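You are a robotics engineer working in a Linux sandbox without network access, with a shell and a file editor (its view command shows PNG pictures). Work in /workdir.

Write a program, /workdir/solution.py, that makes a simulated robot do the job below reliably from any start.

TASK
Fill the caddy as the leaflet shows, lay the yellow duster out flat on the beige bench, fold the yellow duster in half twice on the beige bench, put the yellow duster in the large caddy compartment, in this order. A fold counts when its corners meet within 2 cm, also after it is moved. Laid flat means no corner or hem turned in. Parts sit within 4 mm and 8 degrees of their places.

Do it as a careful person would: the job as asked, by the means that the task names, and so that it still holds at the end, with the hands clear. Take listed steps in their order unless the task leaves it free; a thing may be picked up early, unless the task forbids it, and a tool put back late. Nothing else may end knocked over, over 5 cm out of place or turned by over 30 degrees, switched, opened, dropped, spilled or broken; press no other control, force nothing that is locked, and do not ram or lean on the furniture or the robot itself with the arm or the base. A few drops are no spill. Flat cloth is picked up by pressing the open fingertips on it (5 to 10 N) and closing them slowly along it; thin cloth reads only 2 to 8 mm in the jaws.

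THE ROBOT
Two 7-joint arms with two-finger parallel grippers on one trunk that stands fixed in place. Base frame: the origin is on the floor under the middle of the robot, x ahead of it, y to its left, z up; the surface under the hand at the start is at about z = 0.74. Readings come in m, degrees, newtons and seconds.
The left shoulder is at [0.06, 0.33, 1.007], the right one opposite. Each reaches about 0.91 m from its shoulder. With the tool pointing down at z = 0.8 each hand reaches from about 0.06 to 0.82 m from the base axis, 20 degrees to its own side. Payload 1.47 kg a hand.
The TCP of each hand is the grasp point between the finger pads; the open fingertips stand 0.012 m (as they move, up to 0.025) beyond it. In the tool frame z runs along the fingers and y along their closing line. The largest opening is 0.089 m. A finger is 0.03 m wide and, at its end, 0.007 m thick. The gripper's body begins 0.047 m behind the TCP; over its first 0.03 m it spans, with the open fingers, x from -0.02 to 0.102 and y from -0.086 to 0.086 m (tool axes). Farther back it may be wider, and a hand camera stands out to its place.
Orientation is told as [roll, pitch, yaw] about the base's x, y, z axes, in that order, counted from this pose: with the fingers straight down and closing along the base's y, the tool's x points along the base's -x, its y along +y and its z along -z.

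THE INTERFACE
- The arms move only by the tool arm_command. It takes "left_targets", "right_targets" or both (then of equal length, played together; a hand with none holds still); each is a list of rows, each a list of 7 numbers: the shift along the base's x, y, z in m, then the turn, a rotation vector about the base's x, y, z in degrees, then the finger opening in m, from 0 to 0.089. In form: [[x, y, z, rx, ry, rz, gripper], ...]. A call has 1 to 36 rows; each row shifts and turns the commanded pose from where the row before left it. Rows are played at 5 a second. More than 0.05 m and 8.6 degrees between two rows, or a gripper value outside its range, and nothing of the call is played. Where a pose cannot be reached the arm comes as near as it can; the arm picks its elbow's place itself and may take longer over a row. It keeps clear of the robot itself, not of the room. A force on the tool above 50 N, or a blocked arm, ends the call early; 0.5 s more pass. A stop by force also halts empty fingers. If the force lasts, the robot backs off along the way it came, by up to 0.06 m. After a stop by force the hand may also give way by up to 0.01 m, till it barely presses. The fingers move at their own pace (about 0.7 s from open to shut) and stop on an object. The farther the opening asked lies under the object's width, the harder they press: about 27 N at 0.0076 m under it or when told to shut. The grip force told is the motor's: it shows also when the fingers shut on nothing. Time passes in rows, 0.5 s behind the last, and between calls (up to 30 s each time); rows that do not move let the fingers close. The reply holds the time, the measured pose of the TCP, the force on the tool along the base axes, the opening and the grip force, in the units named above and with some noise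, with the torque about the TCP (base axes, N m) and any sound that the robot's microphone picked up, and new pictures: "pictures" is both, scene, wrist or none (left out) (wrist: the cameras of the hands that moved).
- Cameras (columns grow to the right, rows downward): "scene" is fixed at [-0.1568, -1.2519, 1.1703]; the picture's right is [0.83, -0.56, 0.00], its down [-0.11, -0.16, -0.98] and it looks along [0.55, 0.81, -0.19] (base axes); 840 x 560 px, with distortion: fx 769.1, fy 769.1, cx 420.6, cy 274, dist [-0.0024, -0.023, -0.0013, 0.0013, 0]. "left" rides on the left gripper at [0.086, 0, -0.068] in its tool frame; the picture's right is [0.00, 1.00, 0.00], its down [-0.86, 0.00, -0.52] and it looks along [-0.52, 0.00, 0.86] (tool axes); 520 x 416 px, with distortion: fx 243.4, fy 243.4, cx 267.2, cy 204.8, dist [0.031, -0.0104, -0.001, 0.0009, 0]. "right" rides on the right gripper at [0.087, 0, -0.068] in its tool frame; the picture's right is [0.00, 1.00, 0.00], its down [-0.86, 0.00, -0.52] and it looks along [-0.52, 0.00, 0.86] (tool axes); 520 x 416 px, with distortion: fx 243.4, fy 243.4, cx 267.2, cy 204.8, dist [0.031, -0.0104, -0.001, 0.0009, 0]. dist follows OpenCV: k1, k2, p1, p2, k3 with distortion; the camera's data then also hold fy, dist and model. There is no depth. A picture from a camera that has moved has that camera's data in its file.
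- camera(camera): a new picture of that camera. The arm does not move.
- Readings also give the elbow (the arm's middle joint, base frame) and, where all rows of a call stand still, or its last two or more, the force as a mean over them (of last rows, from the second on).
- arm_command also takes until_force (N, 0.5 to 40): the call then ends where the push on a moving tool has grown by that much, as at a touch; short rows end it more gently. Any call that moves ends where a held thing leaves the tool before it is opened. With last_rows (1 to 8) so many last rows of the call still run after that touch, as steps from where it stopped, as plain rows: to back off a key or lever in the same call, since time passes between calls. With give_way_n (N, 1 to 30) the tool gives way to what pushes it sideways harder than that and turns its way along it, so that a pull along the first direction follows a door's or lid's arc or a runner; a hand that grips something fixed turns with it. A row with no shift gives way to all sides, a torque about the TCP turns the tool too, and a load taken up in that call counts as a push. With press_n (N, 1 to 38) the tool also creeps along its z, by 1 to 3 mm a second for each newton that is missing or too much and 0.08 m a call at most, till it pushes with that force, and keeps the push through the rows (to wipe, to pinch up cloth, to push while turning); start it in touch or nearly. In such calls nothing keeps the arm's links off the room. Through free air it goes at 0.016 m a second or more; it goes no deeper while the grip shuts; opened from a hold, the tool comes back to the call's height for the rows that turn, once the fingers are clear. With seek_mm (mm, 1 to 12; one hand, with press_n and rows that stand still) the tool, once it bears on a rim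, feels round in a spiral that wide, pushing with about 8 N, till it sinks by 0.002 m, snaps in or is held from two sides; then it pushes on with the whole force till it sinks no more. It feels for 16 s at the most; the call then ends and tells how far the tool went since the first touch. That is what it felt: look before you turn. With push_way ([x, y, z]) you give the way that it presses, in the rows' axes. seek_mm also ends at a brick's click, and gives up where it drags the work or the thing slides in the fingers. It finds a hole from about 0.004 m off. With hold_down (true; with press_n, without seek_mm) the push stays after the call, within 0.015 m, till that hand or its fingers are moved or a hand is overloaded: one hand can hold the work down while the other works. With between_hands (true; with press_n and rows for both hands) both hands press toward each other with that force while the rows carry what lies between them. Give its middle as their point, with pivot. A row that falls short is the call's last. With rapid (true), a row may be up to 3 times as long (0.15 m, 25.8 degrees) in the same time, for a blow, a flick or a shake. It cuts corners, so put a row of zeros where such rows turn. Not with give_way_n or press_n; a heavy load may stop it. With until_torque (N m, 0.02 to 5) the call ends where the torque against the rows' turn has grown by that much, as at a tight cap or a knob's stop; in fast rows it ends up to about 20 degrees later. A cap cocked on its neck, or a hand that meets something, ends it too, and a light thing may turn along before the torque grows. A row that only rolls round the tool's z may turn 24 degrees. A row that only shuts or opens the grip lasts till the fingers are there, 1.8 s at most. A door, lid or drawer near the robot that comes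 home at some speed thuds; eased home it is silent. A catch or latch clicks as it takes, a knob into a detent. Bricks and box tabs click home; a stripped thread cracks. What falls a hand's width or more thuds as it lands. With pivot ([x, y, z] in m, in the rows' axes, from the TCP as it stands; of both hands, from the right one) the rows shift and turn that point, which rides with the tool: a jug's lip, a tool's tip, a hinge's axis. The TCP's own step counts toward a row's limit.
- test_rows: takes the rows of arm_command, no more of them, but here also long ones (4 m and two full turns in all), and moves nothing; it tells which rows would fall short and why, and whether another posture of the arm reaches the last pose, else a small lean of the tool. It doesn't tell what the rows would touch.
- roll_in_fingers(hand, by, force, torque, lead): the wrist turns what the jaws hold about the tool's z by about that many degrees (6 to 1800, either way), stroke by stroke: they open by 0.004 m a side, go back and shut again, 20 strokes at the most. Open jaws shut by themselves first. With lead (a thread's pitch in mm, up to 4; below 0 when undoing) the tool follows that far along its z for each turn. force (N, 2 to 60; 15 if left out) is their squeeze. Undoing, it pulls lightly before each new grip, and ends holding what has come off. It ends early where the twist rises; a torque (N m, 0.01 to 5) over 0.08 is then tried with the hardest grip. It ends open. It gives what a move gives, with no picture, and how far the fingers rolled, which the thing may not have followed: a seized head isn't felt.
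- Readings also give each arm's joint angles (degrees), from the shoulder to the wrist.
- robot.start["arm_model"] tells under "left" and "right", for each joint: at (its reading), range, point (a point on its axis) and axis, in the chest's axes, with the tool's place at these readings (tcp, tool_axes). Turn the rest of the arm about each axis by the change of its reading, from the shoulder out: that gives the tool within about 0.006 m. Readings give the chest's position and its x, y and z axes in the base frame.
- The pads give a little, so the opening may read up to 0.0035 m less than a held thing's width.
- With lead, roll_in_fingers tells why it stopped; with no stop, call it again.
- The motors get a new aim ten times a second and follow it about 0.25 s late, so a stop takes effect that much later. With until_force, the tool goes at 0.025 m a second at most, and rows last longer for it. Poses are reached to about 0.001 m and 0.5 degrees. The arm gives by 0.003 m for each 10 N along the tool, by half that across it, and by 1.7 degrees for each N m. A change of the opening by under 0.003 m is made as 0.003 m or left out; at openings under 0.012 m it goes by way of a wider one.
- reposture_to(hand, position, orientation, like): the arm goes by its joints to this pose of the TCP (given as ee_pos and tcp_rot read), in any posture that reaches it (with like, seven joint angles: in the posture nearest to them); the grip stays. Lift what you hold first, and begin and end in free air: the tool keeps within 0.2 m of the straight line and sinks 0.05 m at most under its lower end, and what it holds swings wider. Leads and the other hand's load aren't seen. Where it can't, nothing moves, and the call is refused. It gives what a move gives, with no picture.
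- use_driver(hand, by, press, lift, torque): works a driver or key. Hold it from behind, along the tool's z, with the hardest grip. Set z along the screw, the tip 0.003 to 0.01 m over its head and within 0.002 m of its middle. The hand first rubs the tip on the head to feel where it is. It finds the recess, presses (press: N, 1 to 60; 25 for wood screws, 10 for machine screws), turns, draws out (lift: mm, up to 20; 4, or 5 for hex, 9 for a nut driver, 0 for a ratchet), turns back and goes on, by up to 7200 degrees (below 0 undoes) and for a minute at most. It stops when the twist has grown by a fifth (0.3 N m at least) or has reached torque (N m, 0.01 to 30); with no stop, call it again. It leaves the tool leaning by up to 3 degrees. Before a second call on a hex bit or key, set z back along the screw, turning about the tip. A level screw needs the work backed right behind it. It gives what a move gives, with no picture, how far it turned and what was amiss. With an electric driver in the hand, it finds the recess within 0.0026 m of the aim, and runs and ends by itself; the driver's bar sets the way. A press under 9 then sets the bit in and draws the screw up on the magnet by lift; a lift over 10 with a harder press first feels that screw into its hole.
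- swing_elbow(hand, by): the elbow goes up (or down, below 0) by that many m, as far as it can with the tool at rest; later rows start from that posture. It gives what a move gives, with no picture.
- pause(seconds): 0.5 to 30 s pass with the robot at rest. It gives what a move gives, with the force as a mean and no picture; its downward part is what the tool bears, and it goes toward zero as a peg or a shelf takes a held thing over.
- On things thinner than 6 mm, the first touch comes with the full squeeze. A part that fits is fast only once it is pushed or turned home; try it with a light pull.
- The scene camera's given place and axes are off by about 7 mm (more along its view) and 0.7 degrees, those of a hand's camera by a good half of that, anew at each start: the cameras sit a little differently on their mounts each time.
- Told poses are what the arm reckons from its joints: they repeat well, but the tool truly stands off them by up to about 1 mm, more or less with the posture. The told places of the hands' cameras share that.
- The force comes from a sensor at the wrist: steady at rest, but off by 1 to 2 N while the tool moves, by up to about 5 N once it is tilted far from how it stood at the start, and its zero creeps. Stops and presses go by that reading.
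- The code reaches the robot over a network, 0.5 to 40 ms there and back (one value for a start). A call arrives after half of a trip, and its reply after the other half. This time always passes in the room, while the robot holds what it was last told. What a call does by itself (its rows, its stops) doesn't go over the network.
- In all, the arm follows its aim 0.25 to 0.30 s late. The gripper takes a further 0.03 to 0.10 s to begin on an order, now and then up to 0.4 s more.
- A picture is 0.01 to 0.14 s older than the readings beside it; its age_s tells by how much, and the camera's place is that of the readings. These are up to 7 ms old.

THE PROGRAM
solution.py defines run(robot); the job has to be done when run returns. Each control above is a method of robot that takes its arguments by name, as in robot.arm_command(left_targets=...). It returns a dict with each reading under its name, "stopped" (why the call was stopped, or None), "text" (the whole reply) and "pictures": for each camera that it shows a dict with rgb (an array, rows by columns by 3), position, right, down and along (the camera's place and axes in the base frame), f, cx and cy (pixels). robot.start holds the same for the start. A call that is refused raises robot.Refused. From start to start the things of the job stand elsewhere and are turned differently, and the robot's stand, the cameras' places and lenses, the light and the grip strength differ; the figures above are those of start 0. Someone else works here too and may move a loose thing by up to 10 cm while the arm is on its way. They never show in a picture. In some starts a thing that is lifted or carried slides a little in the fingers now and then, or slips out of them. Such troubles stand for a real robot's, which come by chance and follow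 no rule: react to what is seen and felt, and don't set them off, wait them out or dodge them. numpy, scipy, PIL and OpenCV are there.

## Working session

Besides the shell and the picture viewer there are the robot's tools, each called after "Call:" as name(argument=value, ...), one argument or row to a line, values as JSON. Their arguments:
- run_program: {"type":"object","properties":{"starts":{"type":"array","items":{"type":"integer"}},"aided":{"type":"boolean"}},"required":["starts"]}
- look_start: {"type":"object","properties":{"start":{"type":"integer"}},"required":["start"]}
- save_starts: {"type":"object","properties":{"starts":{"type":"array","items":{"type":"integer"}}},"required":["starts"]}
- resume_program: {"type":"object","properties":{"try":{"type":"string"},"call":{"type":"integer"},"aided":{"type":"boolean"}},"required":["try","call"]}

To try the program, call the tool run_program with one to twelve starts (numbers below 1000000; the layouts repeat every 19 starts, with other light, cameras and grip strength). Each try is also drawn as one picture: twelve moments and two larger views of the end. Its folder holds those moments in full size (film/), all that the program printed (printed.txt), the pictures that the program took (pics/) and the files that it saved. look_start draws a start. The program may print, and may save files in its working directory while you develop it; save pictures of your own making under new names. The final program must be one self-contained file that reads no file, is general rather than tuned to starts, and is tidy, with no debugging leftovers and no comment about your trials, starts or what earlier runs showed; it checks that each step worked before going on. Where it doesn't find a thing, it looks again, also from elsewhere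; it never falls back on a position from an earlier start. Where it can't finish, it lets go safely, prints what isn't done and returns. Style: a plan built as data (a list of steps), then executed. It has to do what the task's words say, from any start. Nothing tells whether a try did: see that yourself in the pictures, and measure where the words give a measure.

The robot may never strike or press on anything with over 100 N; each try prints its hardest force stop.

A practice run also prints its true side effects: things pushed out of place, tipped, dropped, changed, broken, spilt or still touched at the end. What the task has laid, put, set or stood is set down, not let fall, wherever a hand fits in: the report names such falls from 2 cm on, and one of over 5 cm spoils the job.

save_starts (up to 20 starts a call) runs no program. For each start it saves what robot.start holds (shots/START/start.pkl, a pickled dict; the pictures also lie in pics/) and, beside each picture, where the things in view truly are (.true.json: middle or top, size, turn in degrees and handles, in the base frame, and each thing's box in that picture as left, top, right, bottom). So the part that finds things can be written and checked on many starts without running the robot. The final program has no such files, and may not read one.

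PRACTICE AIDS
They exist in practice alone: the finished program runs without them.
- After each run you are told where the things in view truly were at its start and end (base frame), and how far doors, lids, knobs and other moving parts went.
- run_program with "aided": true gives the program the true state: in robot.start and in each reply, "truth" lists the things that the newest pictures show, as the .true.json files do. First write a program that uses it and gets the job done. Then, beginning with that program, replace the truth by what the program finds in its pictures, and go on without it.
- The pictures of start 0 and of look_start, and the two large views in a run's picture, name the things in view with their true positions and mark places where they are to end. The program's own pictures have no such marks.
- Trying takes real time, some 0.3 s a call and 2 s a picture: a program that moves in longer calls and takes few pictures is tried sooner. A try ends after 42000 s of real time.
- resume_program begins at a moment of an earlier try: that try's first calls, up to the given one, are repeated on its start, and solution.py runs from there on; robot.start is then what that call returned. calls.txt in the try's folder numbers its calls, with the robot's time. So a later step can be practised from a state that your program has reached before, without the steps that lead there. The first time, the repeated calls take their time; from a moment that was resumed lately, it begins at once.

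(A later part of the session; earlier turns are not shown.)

```bash
cd /workdir && cat src/80_duster.py
```

```text
# ---------------------------------------------------------------- handling the duster

HEM_PINCH, FOLD_PINCH = 0.04, 0.05
HANGING = 0.273
FULL_SIDE, HALF_SIDE = (0.292, 0.32), (0.132, 0.164)
OVERHANG, TURNING_ROOM = 0.025, 0.04
FOLD_HOLD, STOW_HOLD = Pose(0, 0.016, 0), Pose(0, 0.03, 0)
COMPARTMENT = Pose(0, 0.054, 0)

# Ways to lay hanging cloth, as (x, height): first from the bench's edge, then from where the hands end.
LAY_OPEN = ((0.08, 0.298), (-0.03, 0.29), (-0.03, 0.2), (0.1, 0.17)), ((-0.09, 0.08), (0.0, 0.005))
LAY_HALVED = ((0.06, 0.16), (-0.025, 0.155), (-0.025, 0.1), (0.06, 0.085)), ((-0.06, 0.055), (0.0, 0.005))
BRUSH_HEM = (), ((0.0, 0.006), (0.07, 0.006), (0.06, 0.06))


def swing(start, end, count=6):
    """Stages from one to the other, rising first; a pair of hands turns about its middle."""
    stages, middles = [], [np.mean([pinch.point for pinch in ends.values()], 0) for ends in (start, end)]
    for share in np.linspace(0, 1, count + 1)[1:]:
        late = share ** 1.5
        middle = middles[0] + (middles[1] - middles[0]) * vec(late, late, share ** 0.7)
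        stages.append({})
        for hand in start:
            before, after = start[hand].point - middles[0], end[hand].point - middles[1]
            arm = heading(bearing(before) + late * wrap(bearing(after) - bearing(before)))
            stages[-1][hand] = Pinch(middle + arm * (norm(before) + late * (norm(after) - norm(before))),
                                     start[hand].yaw + late * (end[hand].yaw - start[hand].yaw))
    return stages


def standby(pinches):
    """The stage from which the hands go down to the pinches: high above them and well apart."""
    middle = np.mean([pinch.point for pinch in pinches.values()], 0)
    return {hand: pinch.moved(level(pinch.point - middle) * max(0.12 - norm(pinch.point - middle), 0) + UP * 0.19)
            for hand, pinch in pinches.items()}


def edgewise(side, x, height, tilt, opening=0.0):
    """The left hand's aim with the nearer pad's front edge at x of the side's frame and the fingers tilted along x."""
    ahead = heading(side.yaw)
    lean = turn(-left_of(ahead) * tilt)
    axes = lean @ tool(side.yaw + 90)
    middle = side.world((x, 0, BENCH + height)) + lean @ ahead * max(opening, 0.004) / 2
    return Aim(middle - axes[:, 2] * tip_length(opening), axes, opening)


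def scooping(side, over):
    """Aims that bring one finger under a side that overhangs the bench so far, and those that shut the other on it."""
    way = [(-0.012, 0.09, 30), (-0.008, 0.003, 30), (0.012, -0.031, 30), (over - 0.006, -0.012, 33),
           (over - 0.004, 0.004, 38), (over + 0.002, 0.009, 40)]
    return ([edgewise(side, *stage, OPEN) for stage in way],
            [edgewise(side, over + 0.002, 0.01, 40, opening)
             for opening in (0.07, 0.055, 0.04, 0.028, 0.016, 0.006, 0, 0, 0)])


def turning_over(side, over, length):
    """Aims that carry a held side over in a low arc, in which the cloth's own curve keeps its corners up."""
    end = length - over - 0.01
    way = [(over + 0.01, 0.028, 28), (over + 0.03, 0.048, 12), (over + 0.06, 0.06, 0), (end - 0.11, 0.055, 0),
           (end - 0.03, 0.04, 0), (end - 0.008, 0.027, 0), (end, 0.014, 0)]
    return [edgewise(side.then(Pose(0, 0, 0.6)), *stage) for stage in way]


class Folder:
    """Spreads, folds and stows the duster."""

    def __init__(self, hands, scene):
        self.hands = hands
        self.scene = scene
        self.centre = self.sheet = None
        self.rounds = 0

    def see(self):
        """Finds the duster's outline, from above and from three sides."""
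        hands, spot = self.hands, self.work_spot()
        hands.rise(LEFT)
        hands.park(RIGHT)
        places = [spot, spot - vec(0, 0.25, 0), at(self.scene.caddy.then(COMPARTMENT).centre, BENCH), spot]
        for centre in places if self.centre is None else [self.centre, *places]:
            for _ in range(2):
                views = [hands.look_from(LEFT, *self.viewpoint(centre, 180, 0))]
                sheet = Sheet(views, centre)
                if sheet.area < 0.004:
                    break
                centre = at(sheet.centre, BENCH)
                views += [hands.look_from(LEFT, *self.viewpoint(centre, yaw, 32)) for yaw in (90, 215, 335)]
                sheet = Sheet(views, centre)
                if sheet.area >= 0.004 and sheet.whole:
                    log('SEE',round(sheet.area/0.09,3),round(sheet.stray,4),np.round(sheet.sides*1000),'curl',round(max(map(sheet.curled,DIAGONALS))*1e3),'blunt',round(max(map(sheet.blunt,DIAGONALS))*1000,1),'ruf',round(sheet.ruffled()*1e6),tcloth()); log('CURL',[round(sheet.curled(d)*1e3) for d in DIAGONALS],tcurl())  #DEV
                    self.sheet, self.centre = sheet, centre
                    return sheet
        raise Trouble("the duster was not found")

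    def viewpoint(self, target, yaw, slant):
        """The reachable pose nearest to one that looks at the target along that heading and slant."""
        options = []
        for change, less, nearer in product((0, 20, -20), (0, 8, 16, 24), (0, 0.05, 0.1, 0.15, 0.25)):
            eye = target + 0.4 * UP - heading(yaw + change) * (0.4 * math.tan(math.radians(slant - less)) - 0.06)
            axes = tool(yaw + change, min(max(CAMERA_TILT - slant + less, 0), 40))
            place = eye - axes @ CAMERA_IN_TOOL + nearer * level(SHOULDER[LEFT] - eye)
            options.append((abs(change) / 40 + less / 8 + nearer / 0.04, place, axes))
        for _, place, axes in sorted(options, key=lambda option: option[0]):
            if self.hands.posture(LEFT, place, axes) is not None:
                return place, axes
        raise Trouble("the duster lies out of sight")

    def fingertips(self, hand, pinch, opening=0.0, most=32):
        """The aim that puts the fingertips there, leaning no more than reach needs; or None."""
        out = at(pinch.point - SHOULDER[hand], 0.0)
        for lean in range(0, most + 1, 4):
            axes = leaning(pinch.yaw, left_of(level(out)) * lean * (1 if norm(out) < 0.3 else -1))
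            place = pinch.point - axes[:, 2] * tip_length(opening) + UP * abs(axes[2, 1]) * (opening / 2 + 0.004)
            if self.hands.posture(hand, place, axes, opening) is not None:
                return Aim(place, axes)
        return None

    def aims(self, stages, opening=0.0, most=32):
        """Each hand's aims through the stages; None if any of them is out of reach or too near to something."""
        paths, obstacles = {hand: [] for hand in stages[0]}, self.scene.obstacles()
        body = np.concatenate([box(*block) for block in gripper_blocks(opening)])
        for stage in stages:
            for hand, pinch in stage.items():
                aim = self.fingertips(hand, pinch, opening, most)
                if aim is None or gripper_gaps(aim.place, aim.axes, opening, obstacles).min() < 0.008:
                    return None
                paths[hand].append(aim)
            for one, other in permutations([path[-1] for path in paths.values()], 2):
                if gripper_gaps(one.place, one.axes, opening, body @ other.axes.T + other.place).min() < 0.004:
                    return None
        return paths

    def laying(self, end, way):
        """The stages of a way that draws hanging cloth over the bench's edge, which combs it straight, to its end."""
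        edge = self.scene.edge - next(iter(end.values())).point[0]
        return [{hand: pinch.moved(vec(start + x, 0, height)) for hand, pinch in end.items()}
                for start, curve in zip((edge, 0.0), way) for x, height in curve]

    def can_pinch(self, pinches, opening):
        return self.aims([pinches], opening, 0) and self.aims([standby(pinches)])

    def pinch(self, pinches, opening):
        """Takes the duster at those places; tells whether each hand holds it."""
        hands = self.hands
        low = {hand: Aim(pinch.point + UP * (0.0045 + tip_length(opening)), tool(pinch.yaw))
               for hand, pinch in pinches.items()}
        for hand, (high,) in self.aims([standby(pinches)]).items():
            hands.rise(hand)
            hands.travel(hand, high.place, high.axes)
        if not self.unmoved(LEFT if LEFT in pinches else RIGHT):
            return False
        down = {hand: [Aim(aim.place + UP * 0.07, aim.axes, opening), aim] for hand, aim in low.items()}
        if hands.move(down, step=0.03):
            hands.move({hand: [Aim()] * 6 + [Aim(opening=0.0)] * 3 for hand in pinches}, press_n=7)
        log('PINCH',[hands.width(h) for h in pinches],[np.round((hands.place(h)-low[h].place)*1000,1) for h in pinches])  #DEV
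        if not self.holds(pinches):
            self.release(pinches, opening)
        return self.holds(pinches)

    def unmoved(self, hand):
        return self.sheet.still_in(self.hands.look(hand))

    def holds(self, hands):
        return all(0.0012 < self.hands.width(hand) < 0.018 and self.hands.aim[hand].opening == 0 for hand in hands)

    def release(self, hands, opening):
        self.hands.move({hand: [Aim(opening=opening)] * 3 + [Aim(self.hands.aim[hand].place + UP * 0.06)]
                         for hand in hands}, step=0.03)

    def set_down(self):
        """Lays the duster on the work spot if a hand still holds it, and frees both hands."""
        hands, spot = self.hands, self.work_spot()
        holder = next((hand for hand in HANDS if self.holds([hand])), None)
        log('SETDOWN',holder,tcloth())  #DEV
        for hand in HANDS:
            if hand != holder:
                hands.grip([hand], HEM_PINCH)
                hands.park(hand)
        if holder:
            yaw = hands.arm[holder].outward(spot) + 180
            high, *down = (self.fingertips(holder, Pinch(spot + vec(x, 0, height), yaw))
                           for x, height in ((-0.1, 0.36), (-0.1, 0.26), (0.06, 0.02)))
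            hands.rise(holder, high.place[2])
            hands.travel(holder, high.place, high.axes)
            hands.go(holder, *down, step=0.025)
            self.release([holder], 0.06)
            self.centre = spot

    def fetch(self, attempt):
        """Takes the duster with one hand from wherever it lies and sets it down on the work spot."""
        for point, hand, yaw in product(self.sheet.innermost()[:150], HANDS, np.arange(0, 360, 45) + 100 * attempt):
            pinches = {hand: Pinch(at(point, BENCH + 0.006), yaw)}
            if self.can_pinch(pinches, FOLD_PINCH):
                log('FETCH',pinches)  #DEV
                self.hands.park(RIGHT if hand == LEFT else LEFT)
                self.pinch(pinches, FOLD_PINCH)
                return self.set_down()
        raise Trouble("the duster cannot be reached")

    def stretch(self):
        """Moves the hands apart until the cloth between them is taut; tells how far apart they are then."""
        hands = self.hands
        left, right = (hands.aim[hand].place for hand in HANDS)
        way = level(left - right)
        more = way * (0.36 - norm(left - right)) / 2
        hands.move({LEFT: [Aim(left + more)], RIGHT: [Aim(right - more)]}, step=0.002, until_force=2.5)
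        hands.move({hand: [Aim(hands.aim[hand].place - side * 0.002 * way)] for hand, side in zip(HANDS, (1, -1))})
        log('STRETCH',round(norm(hands.place(LEFT) - hands.place(RIGHT)),4))  #DEV
        return norm(hands.aim[LEFT].place - hands.aim[RIGHT].place)

    def spreading(self, spot, yaws, apart, way=LAY_OPEN):
        """The stages of a way that leaves the duster on the spot, held by its far hem with the hands so far apart."""
        return self.laying({hand: Pinch(spot + vec(HANGING - SIDE / 2, side * apart / 2, 0), yaws[hand])
                            for hand, side in zip(HANDS, (1, -1))}, way)

    def work_spot(self):
        """The middle of a free square of bench on which both hands can spread the duster."""
        obstacles, yaws = self.scene.obstacles(), {LEFT: -90, RIGHT: 90}
        for back, aside in sorted(product((0, 0.04, 0.08), np.arange(0, 0.3, 0.02)), key=sum):
            spot = vec(max(self.scene.edge + 0.19, 0.5) + back, -aside, BENCH)
            if (np.abs(obstacles - spot)[:, :2].max(1).min() > SIDE / 2 + 0.04
                    and self.aims(self.spreading(spot, yaws, SIDE))
                    and self.aims(self.spreading(spot, yaws, SIDE, BRUSH_HEM), 0.06)):
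                return spot
        raise Trouble("there is no room to spread the duster")

    def ways_to_open(self, spot, inward):
        """Yields pinches on the outline, best first, with the hands' yaws once aloft and their aims on the way up."""
        for ends in self.sheet.pairs(inward)[:400]:
            for pair, flips in product((ends, ends[::-1]), product((0, 180), repeat=2)):
                axis, apart = bearing(pair[0].point - pair[1].point), norm(pair[0].point - pair[1].point)
                pinches = {hand: Pinch(one.point, one.yaw + flip) for hand, one, flip in zip(HANDS, pair, flips)}
                yaws = {hand: pinches[hand].yaw + wrap(90 - axis) + wrap(axis + facing - one.yaw)
                        for hand, one, facing in zip(HANDS, pair, (180, 0))}
                if abs(wrap(90 - axis)) < 110 and self.can_pinch(pinches, HEM_PINCH):
                    lift = self.aims(swing(pinches, self.spreading(spot, yaws, apart)[0]))
                    if lift and all(self.aims(self.spreading(spot, yaws, span)) for span in (apart, SIDE)):
                        log('PAIR',inward,round(apart,3),round(axis),flips,tnear(pair[0].point),tnear(pair[1].point))  #DEV
                        yield pinches, yaws, lift

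    def open_out(self, attempt):
        """Takes the duster by two places near its outline, stretches it in the air and lays it down again.

        Where it lies double, every other pinch is set farther in, so as to take the upper layer alone."""
        hands, share = self.hands, self.sheet.area / SIDE ** 2
        doubled = share < 0.7 and attempt % 2 == 0 and (attempt > 0 or self.rounds > 1)
        inward = 0.034 if doubled else 0.016 + 0.002 * (attempt % 3)
        spot = self.work_spot() - AHEAD * 0.05 * (share < 0.3)
        pinches, yaws, lift = next(self.ways_to_open(spot, inward), (None,) * 3)
        if pinches is None:
            return self.fetch(attempt)
        if not self.pinch(pinches, HEM_PINCH):
            return None
        self.centre = spot
        if hands.move(lift) and self.holds(HANDS):
            apart = self.stretch()
            lay, brush = (self.aims(self.spreading(spot, yaws, apart, way), opening)
                          for way, opening in ((LAY_OPEN, 0.0), (BRUSH_HEM, 0.06)))
            if lay and hands.move({hand: lay[hand][1:] for hand in HANDS}, step=0.02):
                hands.grip(HANDS, 0.06)
                return hands.move(brush, step=0.012) if brush else self.release(HANDS, 0.06)
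        return self.set_down()

    def lies_flat(self, leeway):
        """Whether the duster is a smooth, full square. The corner that will end on top must lie the flattest."""
        sheet, side = self.sheet, (SIDE - 0.0045 * leeway, FULL_SIDE[1])
        return (sheet.measures(side, side, 0.008 * leeway) and sheet.curled(FAR_RIGHT) < 0.0095 * leeway
                and all(sheet.blunt(way) < 0.009 * leeway and sheet.curled(way) < 0.015 * leeway for way in DIAGONALS)
                and sheet.ruffled() < 100e-6 * leeway)

    def spread(self):
        """Lays the duster out flat on the work spot."""
        self.rounds += 1
        if self.rounds > 1:
            self.set_down()
        for attempt in range(24):
            sheet = self.see()
            if self.lies_flat(np.clip(0.8 + 0.05 * attempt, 1, 1.5)) and norm(sheet.centre - self.work_spot()) < 0.06:
                return
            self.open_out(attempt)
        raise Trouble("the duster does not lie flat")

    def ways_to_halve(self):
        """Yields pinches at both ends of the duster's middle line, and the hands' aims from there on."""
        side, width = self.sheet.side_facing(heading(90))
        places, y = [side.world((x, 0, BENCH)) for x in (0.019, width - 0.019)], self.work_spot()[1]
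        for most, ahead, flips in product((0, 8, 16, 24), (0, 0.04, 0.08, 0.12), product((0, 180), repeat=2)):
            middle = vec(self.scene.edge + 0.245 + ahead, y, BENCH)
            pinches, end = {}, {}
            for hand, place, sign, flip in zip(HANDS, places, (1, -1), flips):
                yaw = flip - 90 * sign
                pinches[hand] = Pinch(place, yaw + wrap(side.yaw + 90))
                end[hand] = Pinch(middle + vec(0, sign * (width / 2 - 0.019), 0), yaw)
            lay = self.laying(end, LAY_HALVED)
            paths = self.can_pinch(pinches, FOLD_PINCH) and self.aims(swing(pinches, lay[0], 4) + lay[1:], 0.0, most)
            if paths:
                log('HALVE',most,ahead,flips,pinches,end)  #DEV
                yield pinches, paths, middle - vec(SIDE / 4, 0, 0)

    def check_fold(self, length, *corners):
        """Raises unless the duster is a clean rectangle that long, sharp and smooth at its loose corners."""
        sheet = self.sheet
        if not (sheet.measures(length, HALF_SIDE, 0.015)
                and all(sheet.blunt(way) < 0.009 and sheet.ruffled(way, 0.07) < 200e-6 for way in corners)):
            raise Trouble("the duster's corners do not meet")

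    def halve(self):
        """Lifts the flat duster by its middle line, so that the halves hang together, and lays it down."""
        pinches, paths, centre = next(self.ways_to_halve(), (None,) * 3)
        if pinches is None or not self.pinch(pinches, FOLD_PINCH):
            raise Trouble("the duster could not be taken by its middle")
        if not (self.hands.move(paths, step=0.017) and self.holds(HANDS)):
            raise Trouble("the duster was lost while it was folded")
        self.release(HANDS, 0.02)
        self.centre = centre
        self.see()
        peek(self.hands,'halved')  #DEV
        self.check_fold(FULL_SIDE, NEAR_LEFT, NEAR_RIGHT)

    def reaches(self, aims):
        return all(self.hands.posture(LEFT, aim.place, aim.axes, aim.opening) is not None for aim in aims)

    def hover(self, aim):
        """Brings the open left hand to the aim; tells whether the duster still lies as seen."""
        hands = self.hands
        hands.rise(LEFT, aim.place[2])
        hands.travel(LEFT, aim.place, aim.axes)
        hands.grip([LEFT], OPEN, 2)
        return self.unmoved(LEFT)

    def slide(self, start, goal):
        """Presses the open fingertips on the duster at one pose and drags it to another; tells whether it did."""
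        hands, twist, options = self.hands, wrap(goal.yaw - start.yaw), []
        turned = goal.centre + vec(TURNING_ROOM * abs(twist) / 90, 0, 0)
        way = [(start.centre + share * (turned - start.centre), share) for share in np.linspace(0, 1, 7)]
        for yaw in (90, -90, 0, 180):
            stages = [Aim(at(place, BENCH + 0.004 + tip_length(OPEN)), tool(start.yaw + yaw + share * twist), OPEN)
                      for place, share in way + [(goal.centre, 1.0)]]
            if self.reaches(stages):
                postures = [hands.posture(LEFT, aim.place, aim.axes) for aim in stages]
                if np.abs(np.diff(postures, axis=0)).max() < 90:
                    options.append((np.abs(postures)[:, 6].max() + 50 * (yaw % 180 == 0), stages))
        if not options:
            raise Trouble("the duster cannot be reached to slide it")
        _, stages = min(options, key=lambda option: option[0])
        log('SLIDE',start,goal,yaw_and_lean(stages[0].axes)[0])  #DEV
        if not self.hover(replace(stages[0], place=stages[0].place + UP * 0.14)):
            return False
        hands.go(LEFT, Aim(stages[0].place + UP * 0.005), step=0.03)
        for _ in range(4):
            hands.move({LEFT: [Aim()] * 8}, press_n=3)
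            if hands.force(LEFT)[2] > 2:
                break
        for aim in stages:
            aim.place[2] = hands.aim[LEFT].place[2]
        hands.go(LEFT, *stages[1:], step=0.008, spin=5, press_n=3)
        hands.shift(LEFT, UP * 0.08)
        self.centre = at(goal.centre, BENCH)
        return True

    def bring_to_edge(self, way, y, length):
        """Slides the duster, that long, until its side that faces that way overhangs the bench; gives that side."""
        for _ in range(6):
            side, span = self.sheet.side_facing(way)
            log('SIDE',side,round(span,4),round(self.scene.edge-side.x,4))  #DEV
            if span < length - 0.008:
                side = side.then(Pose(span - length, 0, 0))
            elif abs(self.scene.edge - side.x - OVERHANG) < 0.004 and abs(side.yaw) < 3 and abs(side.y - y) < 0.02:
                return side
            middle, area = Pose(length / 2, 0, 0), self.sheet.area
            if self.slide(side.then(middle), Pose(self.scene.edge - OVERHANG, y, 0).then(middle)):
                way = heading(180)
            if abs(self.see().area / area - 1) > 0.15:
                break
        raise Trouble("the duster did not slide to the bench's edge")

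    def station(self, length, hold):
        """The y at which the duster, that long, can be turned, taken at the bench's edge and carried over."""
        obstacles = cKDTree(self.scene.obstacles()[:, :2])
        for y in np.arange(0.02, -0.2, -0.02):
            side = Pose(self.scene.edge - OVERHANG, y, 0)
            held, middles = side.then(hold), side.world(box(length / 2 + vec(0, TURNING_ROOM), [0], [0]))
            if (obstacles.query(middles[:, :2])[0].min() > math.hypot(length, SIDE / 2) / 2 + 0.02
                    and self.reaches(scooping(held, OVERHANG)[0] + turning_over(held, OVERHANG, length))):
                return y
        raise Trouble("the bench's edge cannot be reached")

    def take_side(self, way, hold, least):
        """Grips the side that faces that way through all its layers, at least that thick, so far off its middle.

        Gives the pose of the place held, its overhang and the duster's length from there."""
        hands, (_, length) = self.hands, self.sheet.side_facing(way)
        y = self.station(length, hold)
        for _ in range(3):
            side = self.bring_to_edge(way, y, length)
            peek(self.hands,'edge')  #DEV
            way, held, over = heading(180), side.then(hold), self.scene.edge - side.x
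            scoop, shut = scooping(held, over)
            if self.hover(scoop[0]):
                if hands.go(LEFT, *scoop[1:3], step=0.02) and hands.go(LEFT, *scoop[3:], *shut, step=0.008):
                    log('TAKE',hands.width(LEFT),hands.squeeze(LEFT))  #DEV
                    if least < hands.width(LEFT) < least + 0.004:
                        return held, over, length
                    hands.go(LEFT, *shut[4::-1], scoop[-1])
                hands.shift(LEFT, vec(-0.03, 0, 0.06), step=0.01)
            self.see()
        raise Trouble("the duster's side could not be gripped")

    def let_fall_flat(self):
        """Opens a little and draws the fingers up, so that the side held upright falls flat."""
        self.hands.grip([LEFT], 0.021)
        self.hands.shift(LEFT, UP * 0.05, step=0.01)

    def quarter(self):
        """Takes one end of the once folded duster and lays it on the other."""
        held, over, length = self.take_side(heading(270), FOLD_HOLD, 0.0022)
        if not (self.hands.go(LEFT, *turning_over(held, over, length), step=0.015) and self.holds([LEFT])):
            raise Trouble("the duster was lost while it was folded")
        self.let_fall_flat()
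        self.centre = held.world((0.75 * length, 0, BENCH))
        self.see()
        log('QUARTER',held.sees(self.sheet.side_facing(heading(180))[0]),round(length,4)); peek(self.hands,'quartered')  #DEV
        self.check_fold(HALF_SIDE, FAR_LEFT)

    def stowing(self, over, length):
        """Aims that lower the hanging duster at the compartment's far wall and lay it toward the near one."""
        side, hang = self.scene.caddy.then(COMPARTMENT).then(Pose(-length / 2, STOW_HOLD.y, 0)), length - over
        way = [(0.0, hang + 0.185), (length - 0.04, hang + 0.075), (length - 0.02, hang + 0.04),
               (length + 0.018, hang + 0.014)]
        way += [(length + 0.008 - (hang + 0.002) * math.sin(angle), 0.021 + (hang - 0.021) * math.cos(angle))
                for angle in np.radians((8, 25, 45, 65, 90))]
        aims = [next((aim for aim in (edgewise(side, x, height, tilt) for tilt in range(10, 55, 3))
                      if self.reaches([aim])), None) for x, height in way]
        if any(aim is None for aim in aims):
            raise Trouble("the large compartment cannot be reached")
        return aims

    def sight_caddy(self):
        """Finds the caddy anew, past the duster that hangs from the hand."""
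        self.hands.wait([LEFT], 1)
        view = self.hands.look(LEFT)
        hidden = ndimage.maximum_filter(yellowness(view, self.scene.bench(0.015)), 7) > 0.35
        if not self.scene.find_caddy([view.without(pixels=hidden)]):
            self.set_down()
            self.scene.look_for_caddy()
            raise Trouble("the caddy is not where it was")

    def stow(self):
        """Takes the folded duster by its four loose hems and lays it in the large compartment."""
        hands = self.hands
        held, over, length = self.take_side(heading(90), STOW_HOLD, 0.0036)
        lift = [edgewise(held, over + x, height, tilt)
                for x, height, tilt in ((0.01, 0.05, 35), (0.05, 0.12, 20), (0.09, 0.3, 10))]
        above = self.stowing(over, length)[0]
        if not (hands.go(LEFT, *lift, step=0.025) and hands.travel(LEFT, above.place, above.axes)):
            raise Trouble("the duster was lost on its way to the caddy")
        self.sight_caddy()
        log('CADDY',self.scene.caddy,tpose('caddy'),hands.width(LEFT))  #DEV
        aims = self.stowing(over, length)
        if not (self.holds([LEFT]) and hands.go(LEFT, *aims[1:3], step=0.02) and hands.go(LEFT, *aims[3:], step=0.012)):
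            raise Trouble("the duster could not be lowered into the caddy")
        self.let_fall_flat()
        self.check_stowed()

    def check_stowed(self):
        """Raises unless the duster lies on the large compartment's floor, with its corners still together."""
        hands, scene = self.hands, self.scene
        self.centre = at(scene.caddy.then(COMPARTMENT).centre, BENCH)
        views = [hands.look_from(LEFT, *self.viewpoint(self.centre, yaw, 8)) for yaw in (180, 90, 250)]
        scene.find_caddy(views)
        sheet = self.sheet = Sheet(scene.uncovered(views), self.centre, CADDY_FLOOR + 0.006)
        peek(hands,'stowed'); log('STOWED',round(sheet.area/0.09,3),round(sheet.stray,4),np.round(sheet.sides*1000),'ruf',round(sheet.ruffled()*1e6),np.round(scene.caddy.then(COMPARTMENT).local(sheet.corners)[:,:2]*1000).tolist(),tcloth())  #DEV
        if sheet.area < 0.004 or np.abs(scene.caddy.then(COMPARTMENT).local(sheet.corners)[:, :2]).max() > 0.105:
            raise Trouble("the duster is not in the large compartment")
        self.check_fold(HALF_SIDE, NEAR_LEFT)
```

```bash
cd /workdir && cat src/70_sheet.py src/90_plan.py
```

```text
# ---------------------------------------------------------------- seeing the duster

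SIDE = 0.3
STRIDE = 0.002
FAR_LEFT, NEAR_LEFT, NEAR_RIGHT, FAR_RIGHT = DIAGONALS = [heading(angle) for angle in range(45, 360, 90)]


def yellowness(view, bare):
    """For each pixel, from 0 on the bench to 1 on the duster; `bare` are points that mostly lie on bare bench."""
    warm, blue = view.smooth[..., :2].mean(2), view.smooth[..., 2]
    pixels = view.project(bare)
    tints = view.sample(blue / (warm + 1), pixels)[view.shows(pixels) & (view.sample(warm, pixels) > 50)]
    tints = tints[(tints > 0.55) & (tints < 1.0)]
    expected = warm * (np.median(tints) if len(tints) else 0.75)
    return np.clip((expected - blue) / (expected + 10) / 0.6, 0, 1)


def line_through(points):
    """The middle of the points, their line's direction from first to last, and how far they stray from it."""
    middle = points.mean(0)
    _, spreads, axes = np.linalg.svd(points - middle, full_matrices=False)
    return middle, axes[0] * np.sign(axes[0] @ (points[-1] - points[0])), spreads[1] / math.sqrt(len(points))


def crossing(first, second):
    (start, along, _), (other, other_along, _) = first, second
    return start + along * (left_of(other_along) @ (other - start)) / (left_of(other_along) @ along)


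@dataclass
class Pinch:
    """Where a hand's fingertips are, and the tool's yaw: the pleat between them runs along it."""
    point: np.ndarray
    yaw: float

    def moved(self, offset):
        return Pinch(self.point + offset, self.yaw)


class Sheet:
    """The duster's outline, anticlockwise, with how far from flat on the bench each point of it is."""

    def __init__(self, views, centre, z=BENCH + 0.001):
        self.views, self.points = views, grid(centre, (0.32, 0.36), 0.001, z)
        self.shares = [self.yellow_in(view) for view in views]
        least, most = (np.nan_to_num(pick.reduce(self.shares)) for pick in (np.fmin, np.fmax))
        labels, _ = ndimage.label(ndimage.binary_opening(least > 0.5, iterations=2))
        sizes = np.bincount(labels.ravel(), minlength=2)[1:]
        self.area = sizes.max() * 1e-6
        if self.area < 0.004:
            return
        self.inside = ndimage.binary_fill_holes(ndimage.binary_dilation(labels == 1 + sizes.argmax(), iterations=4)
                                                & (least > 0.5))
        self.area, self.centre = self.inside.sum() * 1e-6, self.points[self.inside].mean(0)
        self.trace()
        around = self.outline + 0.004 * self.outward
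        self.whole = (np.any([view.shows(view.project(around)) for view in views], 0).all()
                      and np.isfinite(self.beside(least, [0.004])).all())
        self.raised = np.clip(self.beside(most - least, np.arange(-0.002, 0.02, 0.001)), 0, 1).sum(1) * 0.001
        self.square_up()

    def yellow_in(self, view):
        """How yellow the view shows each point of the map; not a number where it is hidden or dark."""
        pixels = view.project(self.points)
        shown = view.shows(pixels) & (view.sample(view.light, pixels) > 25)
        return np.where(shown, view.sample(yellowness(view, self.points[::10, ::10]), pixels), np.nan)

    def still_in(self, view):
        """Whether the view shows the duster where it was."""
        return (self.yellow_in(view)[ndimage.binary_erosion(self.inside, iterations=9)] < 0.3).sum() < 300

    def ruffled(self, way=AHEAD, reach=1.0):
        """The area of thin shadows, as a turned-in hem or corner throws, within reach of the corner that way."""
        inner, depths = ndimage.binary_erosion(self.inside, iterations=9), []
        nearest = tuple(ndimage.distance_transform_edt(~ndimage.binary_erosion(self.inside, iterations=5),
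                                                       return_distances=False, return_indices=True))
        for view in self.views:
            pixels = view.project(self.points + UP * 0.005)
            light = ndimage.gaussian_filter(np.log(view.sample(view.light, pixels) + 1)[nearest], 1.5)
            depths.append(np.where(view.shows(pixels), ndimage.black_tophat(light, 17), 0))
        shadows = self.points[inner & (np.median(depths, 0) > 0.05)]
        return (np.linalg.norm(shadows - self.corner(way), axis=1) < reach).sum() * 1e-6

    def curled(self, way):
        """How high the corner that way stands, by how far its tip shifts from view to view."""
        corner = self.corner(way)
        out, near = level(corner - self.centre), np.linalg.norm(self.points - corner, axis=2) < 0.025
        sights = [((corner - view.eye) @ out / (view.eye - corner)[2], (self.points[near & (share > 0.5)] @ out).max())
                  for view, share in zip(self.views, self.shares) if share[near].max(initial=0) > 0.5]
        slants, tips = np.reshape(sights, (-1, 2)).T
        return np.polyfit(slants, tips, 1)[0] if len(slants) and np.ptp(slants) > 0.25 else 0.0

    def blunt(self, way):
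        """How far the outline stays short of the corner that way."""
        return np.linalg.norm(self.outline - self.corner(way), axis=1).min()

    def corner(self, way):
        return self.corners[np.argmax(self.corners @ way)]

    def innermost(self):
        """Points on the duster, those first that lie farthest from its outline."""
        depths = ndimage.distance_transform_edt(self.inside)[::15, ::15]
        return self.points[::15, ::15][depths > 15][np.argsort(-depths[depths > 15])]

    def trace(self):
        contours, _ = cv2.findContours(self.inside.astype(np.uint8), cv2.RETR_EXTERNAL, cv2.CHAIN_APPROX_NONE)
        cells = max(contours, key=len)[:, 0]
        ring = ndimage.gaussian_filter1d(self.points[cells[:, 1], cells[:, 0]], 1.5, axis=0, mode="wrap")
        ring = np.concatenate([ring, ring[:1]])
        run = np.concatenate([[0], np.cumsum(np.linalg.norm(np.diff(ring, axis=0), axis=1))])
        self.outline = np.column_stack([np.interp(np.arange(0, run[-1], STRIDE), run, axis) for axis in ring.T])
        along = np.roll(self.outline, -3, 0) - np.roll(self.outline, 3, 0)
        self.outward = np.cross(along, UP) / np.maximum(np.linalg.norm(along, axis=1, keepdims=True), 1e-9)

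    def beside(self, image, offsets):
        """A map's values at those distances outside each point of the outline."""
        spots = self.outline[:, None] + self.outward[:, None] * np.asarray(offsets)[:, None]
        cells = (spots - self.points[0, 0])[..., :2] / 0.001
        return ndimage.map_coordinates(image, np.moveaxis(cells, -1, 0), order=1, cval=np.nan)

    def stretch(self, start, end):
        """The indices of the outline from one to the other."""
        return np.arange(start, start + (end - start) % len(self.outline) + 1) % len(self.outline)

    def spots(self):
        """Places on the outline, each with how much it looks like a true corner."""
        ring, arm = self.outline, round(0.024 / STRIDE)
        back, ahead = (np.roll(ring, side * arm, 0) - ring for side in (1, -1))
        angles = np.degrees(np.arctan2(np.cross(ahead, back)[:, 2], (ahead * back).sum(1))) % 360
        sharp = (angles == ndimage.minimum_filter1d(angles, 2 * arm, mode="wrap")) & (angles < 135)
        spots = [(k, 0.0) for k in range(0, len(ring), arm) if 150 < angles[k] < 200]
        for k in np.flatnonzero(sharp):
            sides = self.stretch(k - 18, k - 3), self.stretch(k + 3, k + 18)
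            before, after = (line_through(ring[side]) for side in sides)
            angle = math.degrees(math.acos(np.clip(-before[1] @ after[1], -1, 1)))
            blunt = norm(crossing(before, after) - ring[k]) if 30 < angle < 150 else 0.0
            raised = float(np.nanmean(self.raised[self.stretch(k - 15, k + 15)]))
            spots.append((int(k), 1 / (1 + ((angle - 90) / 18) ** 2 + (blunt / 0.006) ** 2 + (raised / 0.005) ** 2
                                       + ((before[2] + after[2]) / 0.0015) ** 2)))
        return spots

    def hem_pinch(self, index, way, inward):
        """The pinch so far inside the outline, with its yaw along the outline: anticlockwise for a way of 1."""
        behind, here, ahead = self.outline.take([index - 6 * way, index, index + 6 * way], 0, mode="wrap")
        return Pinch(at(here + inward * way * left_of(level(ahead - behind)), BENCH), bearing(ahead - behind))

    def pairs(self, inward):
        """Pairs of pinches, those first that are likeliest to lie on one near hem; corners are left free to hang."""
        options = []
        for (start, merit), (end, other_merit) in permutations(self.spots(), 2):
            between, (first, second) = self.stretch(start, end), self.outline[[start, end]]
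            apart = norm(second - first)
            if apart < 0.315 and len(between) * STRIDE < 0.33:
                score = merit + other_merit + 0.3 * np.mean(self.raised[between] < 0.004) + apart - first[0] - second[0]
                score += 0.7 * (apart > 0.285 and min(merit, other_merit) > 0.1)
                for inset in (25, 17, 9):
                    pair = (self.hem_pinch(start + inset * (merit > 0), 1, inward),
                            self.hem_pinch(end - inset * (other_merit > 0), -1, inward))
                    if norm(pair[0].point - pair[1].point) > 0.135:
                        options.append((score + 0.004 * inset, pair))
        return [pair for _, pair in sorted(options, key=lambda option: -option[0])]

    def square_up(self):
        """Fits four straight sides: their corners and lengths, and how far the outline strays from them."""
        rough = cv2.boxPoints(cv2.minAreaRect(np.float32(self.outline[:, :2] * 1000))) / 1000
        ends = sorted(int(np.argmin(np.linalg.norm(self.outline[:, :2] - corner, axis=1))) for corner in rough)
        sides = [self.outline[self.stretch(start, end)] for start, end in zip(ends, np.roll(ends, -1))]
        self.corners, self.stray = self.outline[ends], 1.0
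        if min(map(len, sides)) >= 20:
            lines = [line_through(side[3:-3]) for side in sides]
            self.corners = np.array([crossing(lines[k - 1], lines[k]) for k in range(4)])
            strays = [np.abs((side - middle) @ left_of(along)).max() for side, (middle, along, _) in zip(sides, lines)]
            self.stray = max(*strays, *np.linalg.norm(self.corners - self.outline[ends], axis=1) / 2)
        self.sides = np.linalg.norm(np.roll(self.corners, -1, 0) - self.corners, axis=1)

    def measures(self, length, width, stray):
        """Whether the outline is a clean rectangle with sides within those bounds."""
        pairs = sorted(self.sides.reshape(2, 2).T, key=sum)
        return self.stray < stray and all(low < side < high for (low, high), pair in zip((width, length), pairs)
                                          for side in pair)

    def side_facing(self, way):
        """The pose of the middle of the side that faces that way, with x across the duster, and the span across."""
        middles = (self.corners + np.roll(self.corners, -1, 0)) / 2
        spans = np.roll(middles, 2, 0) - middles
        k = np.argmin([level(span) @ way for span in spans])
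        return Pose(*middles[k, :2], bearing(spans[k])), norm(spans[k])


# ---------------------------------------------------------------- the job

@dataclass
class Step:
    """One step of the job. Its action checks its own result; if that fails, the job goes back to the step named."""
    name: str
    action: Callable
    again_from: str = None


def make_plan(scene, packer, folder):
    survey, spread = "find the kit", "lay the duster out flat"
    return [Step(survey, scene.survey, again_from=survey),
            *[Step(f"put the {part.name} in its place", partial(packer.fit, part)) for part in KIT],
            Step("check the filled caddy", packer.review),
            Step(spread, folder.spread, again_from=spread),
            Step("fold the duster in half", folder.halve, again_from=spread),
            Step("fold the duster in half again", folder.quarter, again_from=spread),
            Step("put the duster in the large compartment", folder.stow, again_from=spread),
            Step("check the caddy once more", packer.review)]


def execute(plan, retries=5):
    """Works through the plan; gives the steps that are not done."""
    names, index = [step.name for step in plan], 0
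    while index < len(plan):
        try:
            log('STEP',names[index])  #DEV
            plan[index].action()
            index += 1
        except Trouble as trouble:
            print(f"Could not {names[index]}: {trouble}.")
            if plan[index].again_from is None or retries == 0:
                break
            index, retries = names.index(plan[index].again_from), retries - 1
    return names[index:]


def run(robot):
    hands = Hands(robot)
    scene = Scene(hands)
    hands.park(RIGHT)
    undone = execute(make_plan(scene, Packer(hands, scene), Folder(hands, scene)))
    for hand in HANDS:
        with suppress(Trouble):
            hands.let_go(hand)
            hands.park(hand)
    print("Not done: " + "; ".join(undone) + "." if undone else "The job is done.")
```

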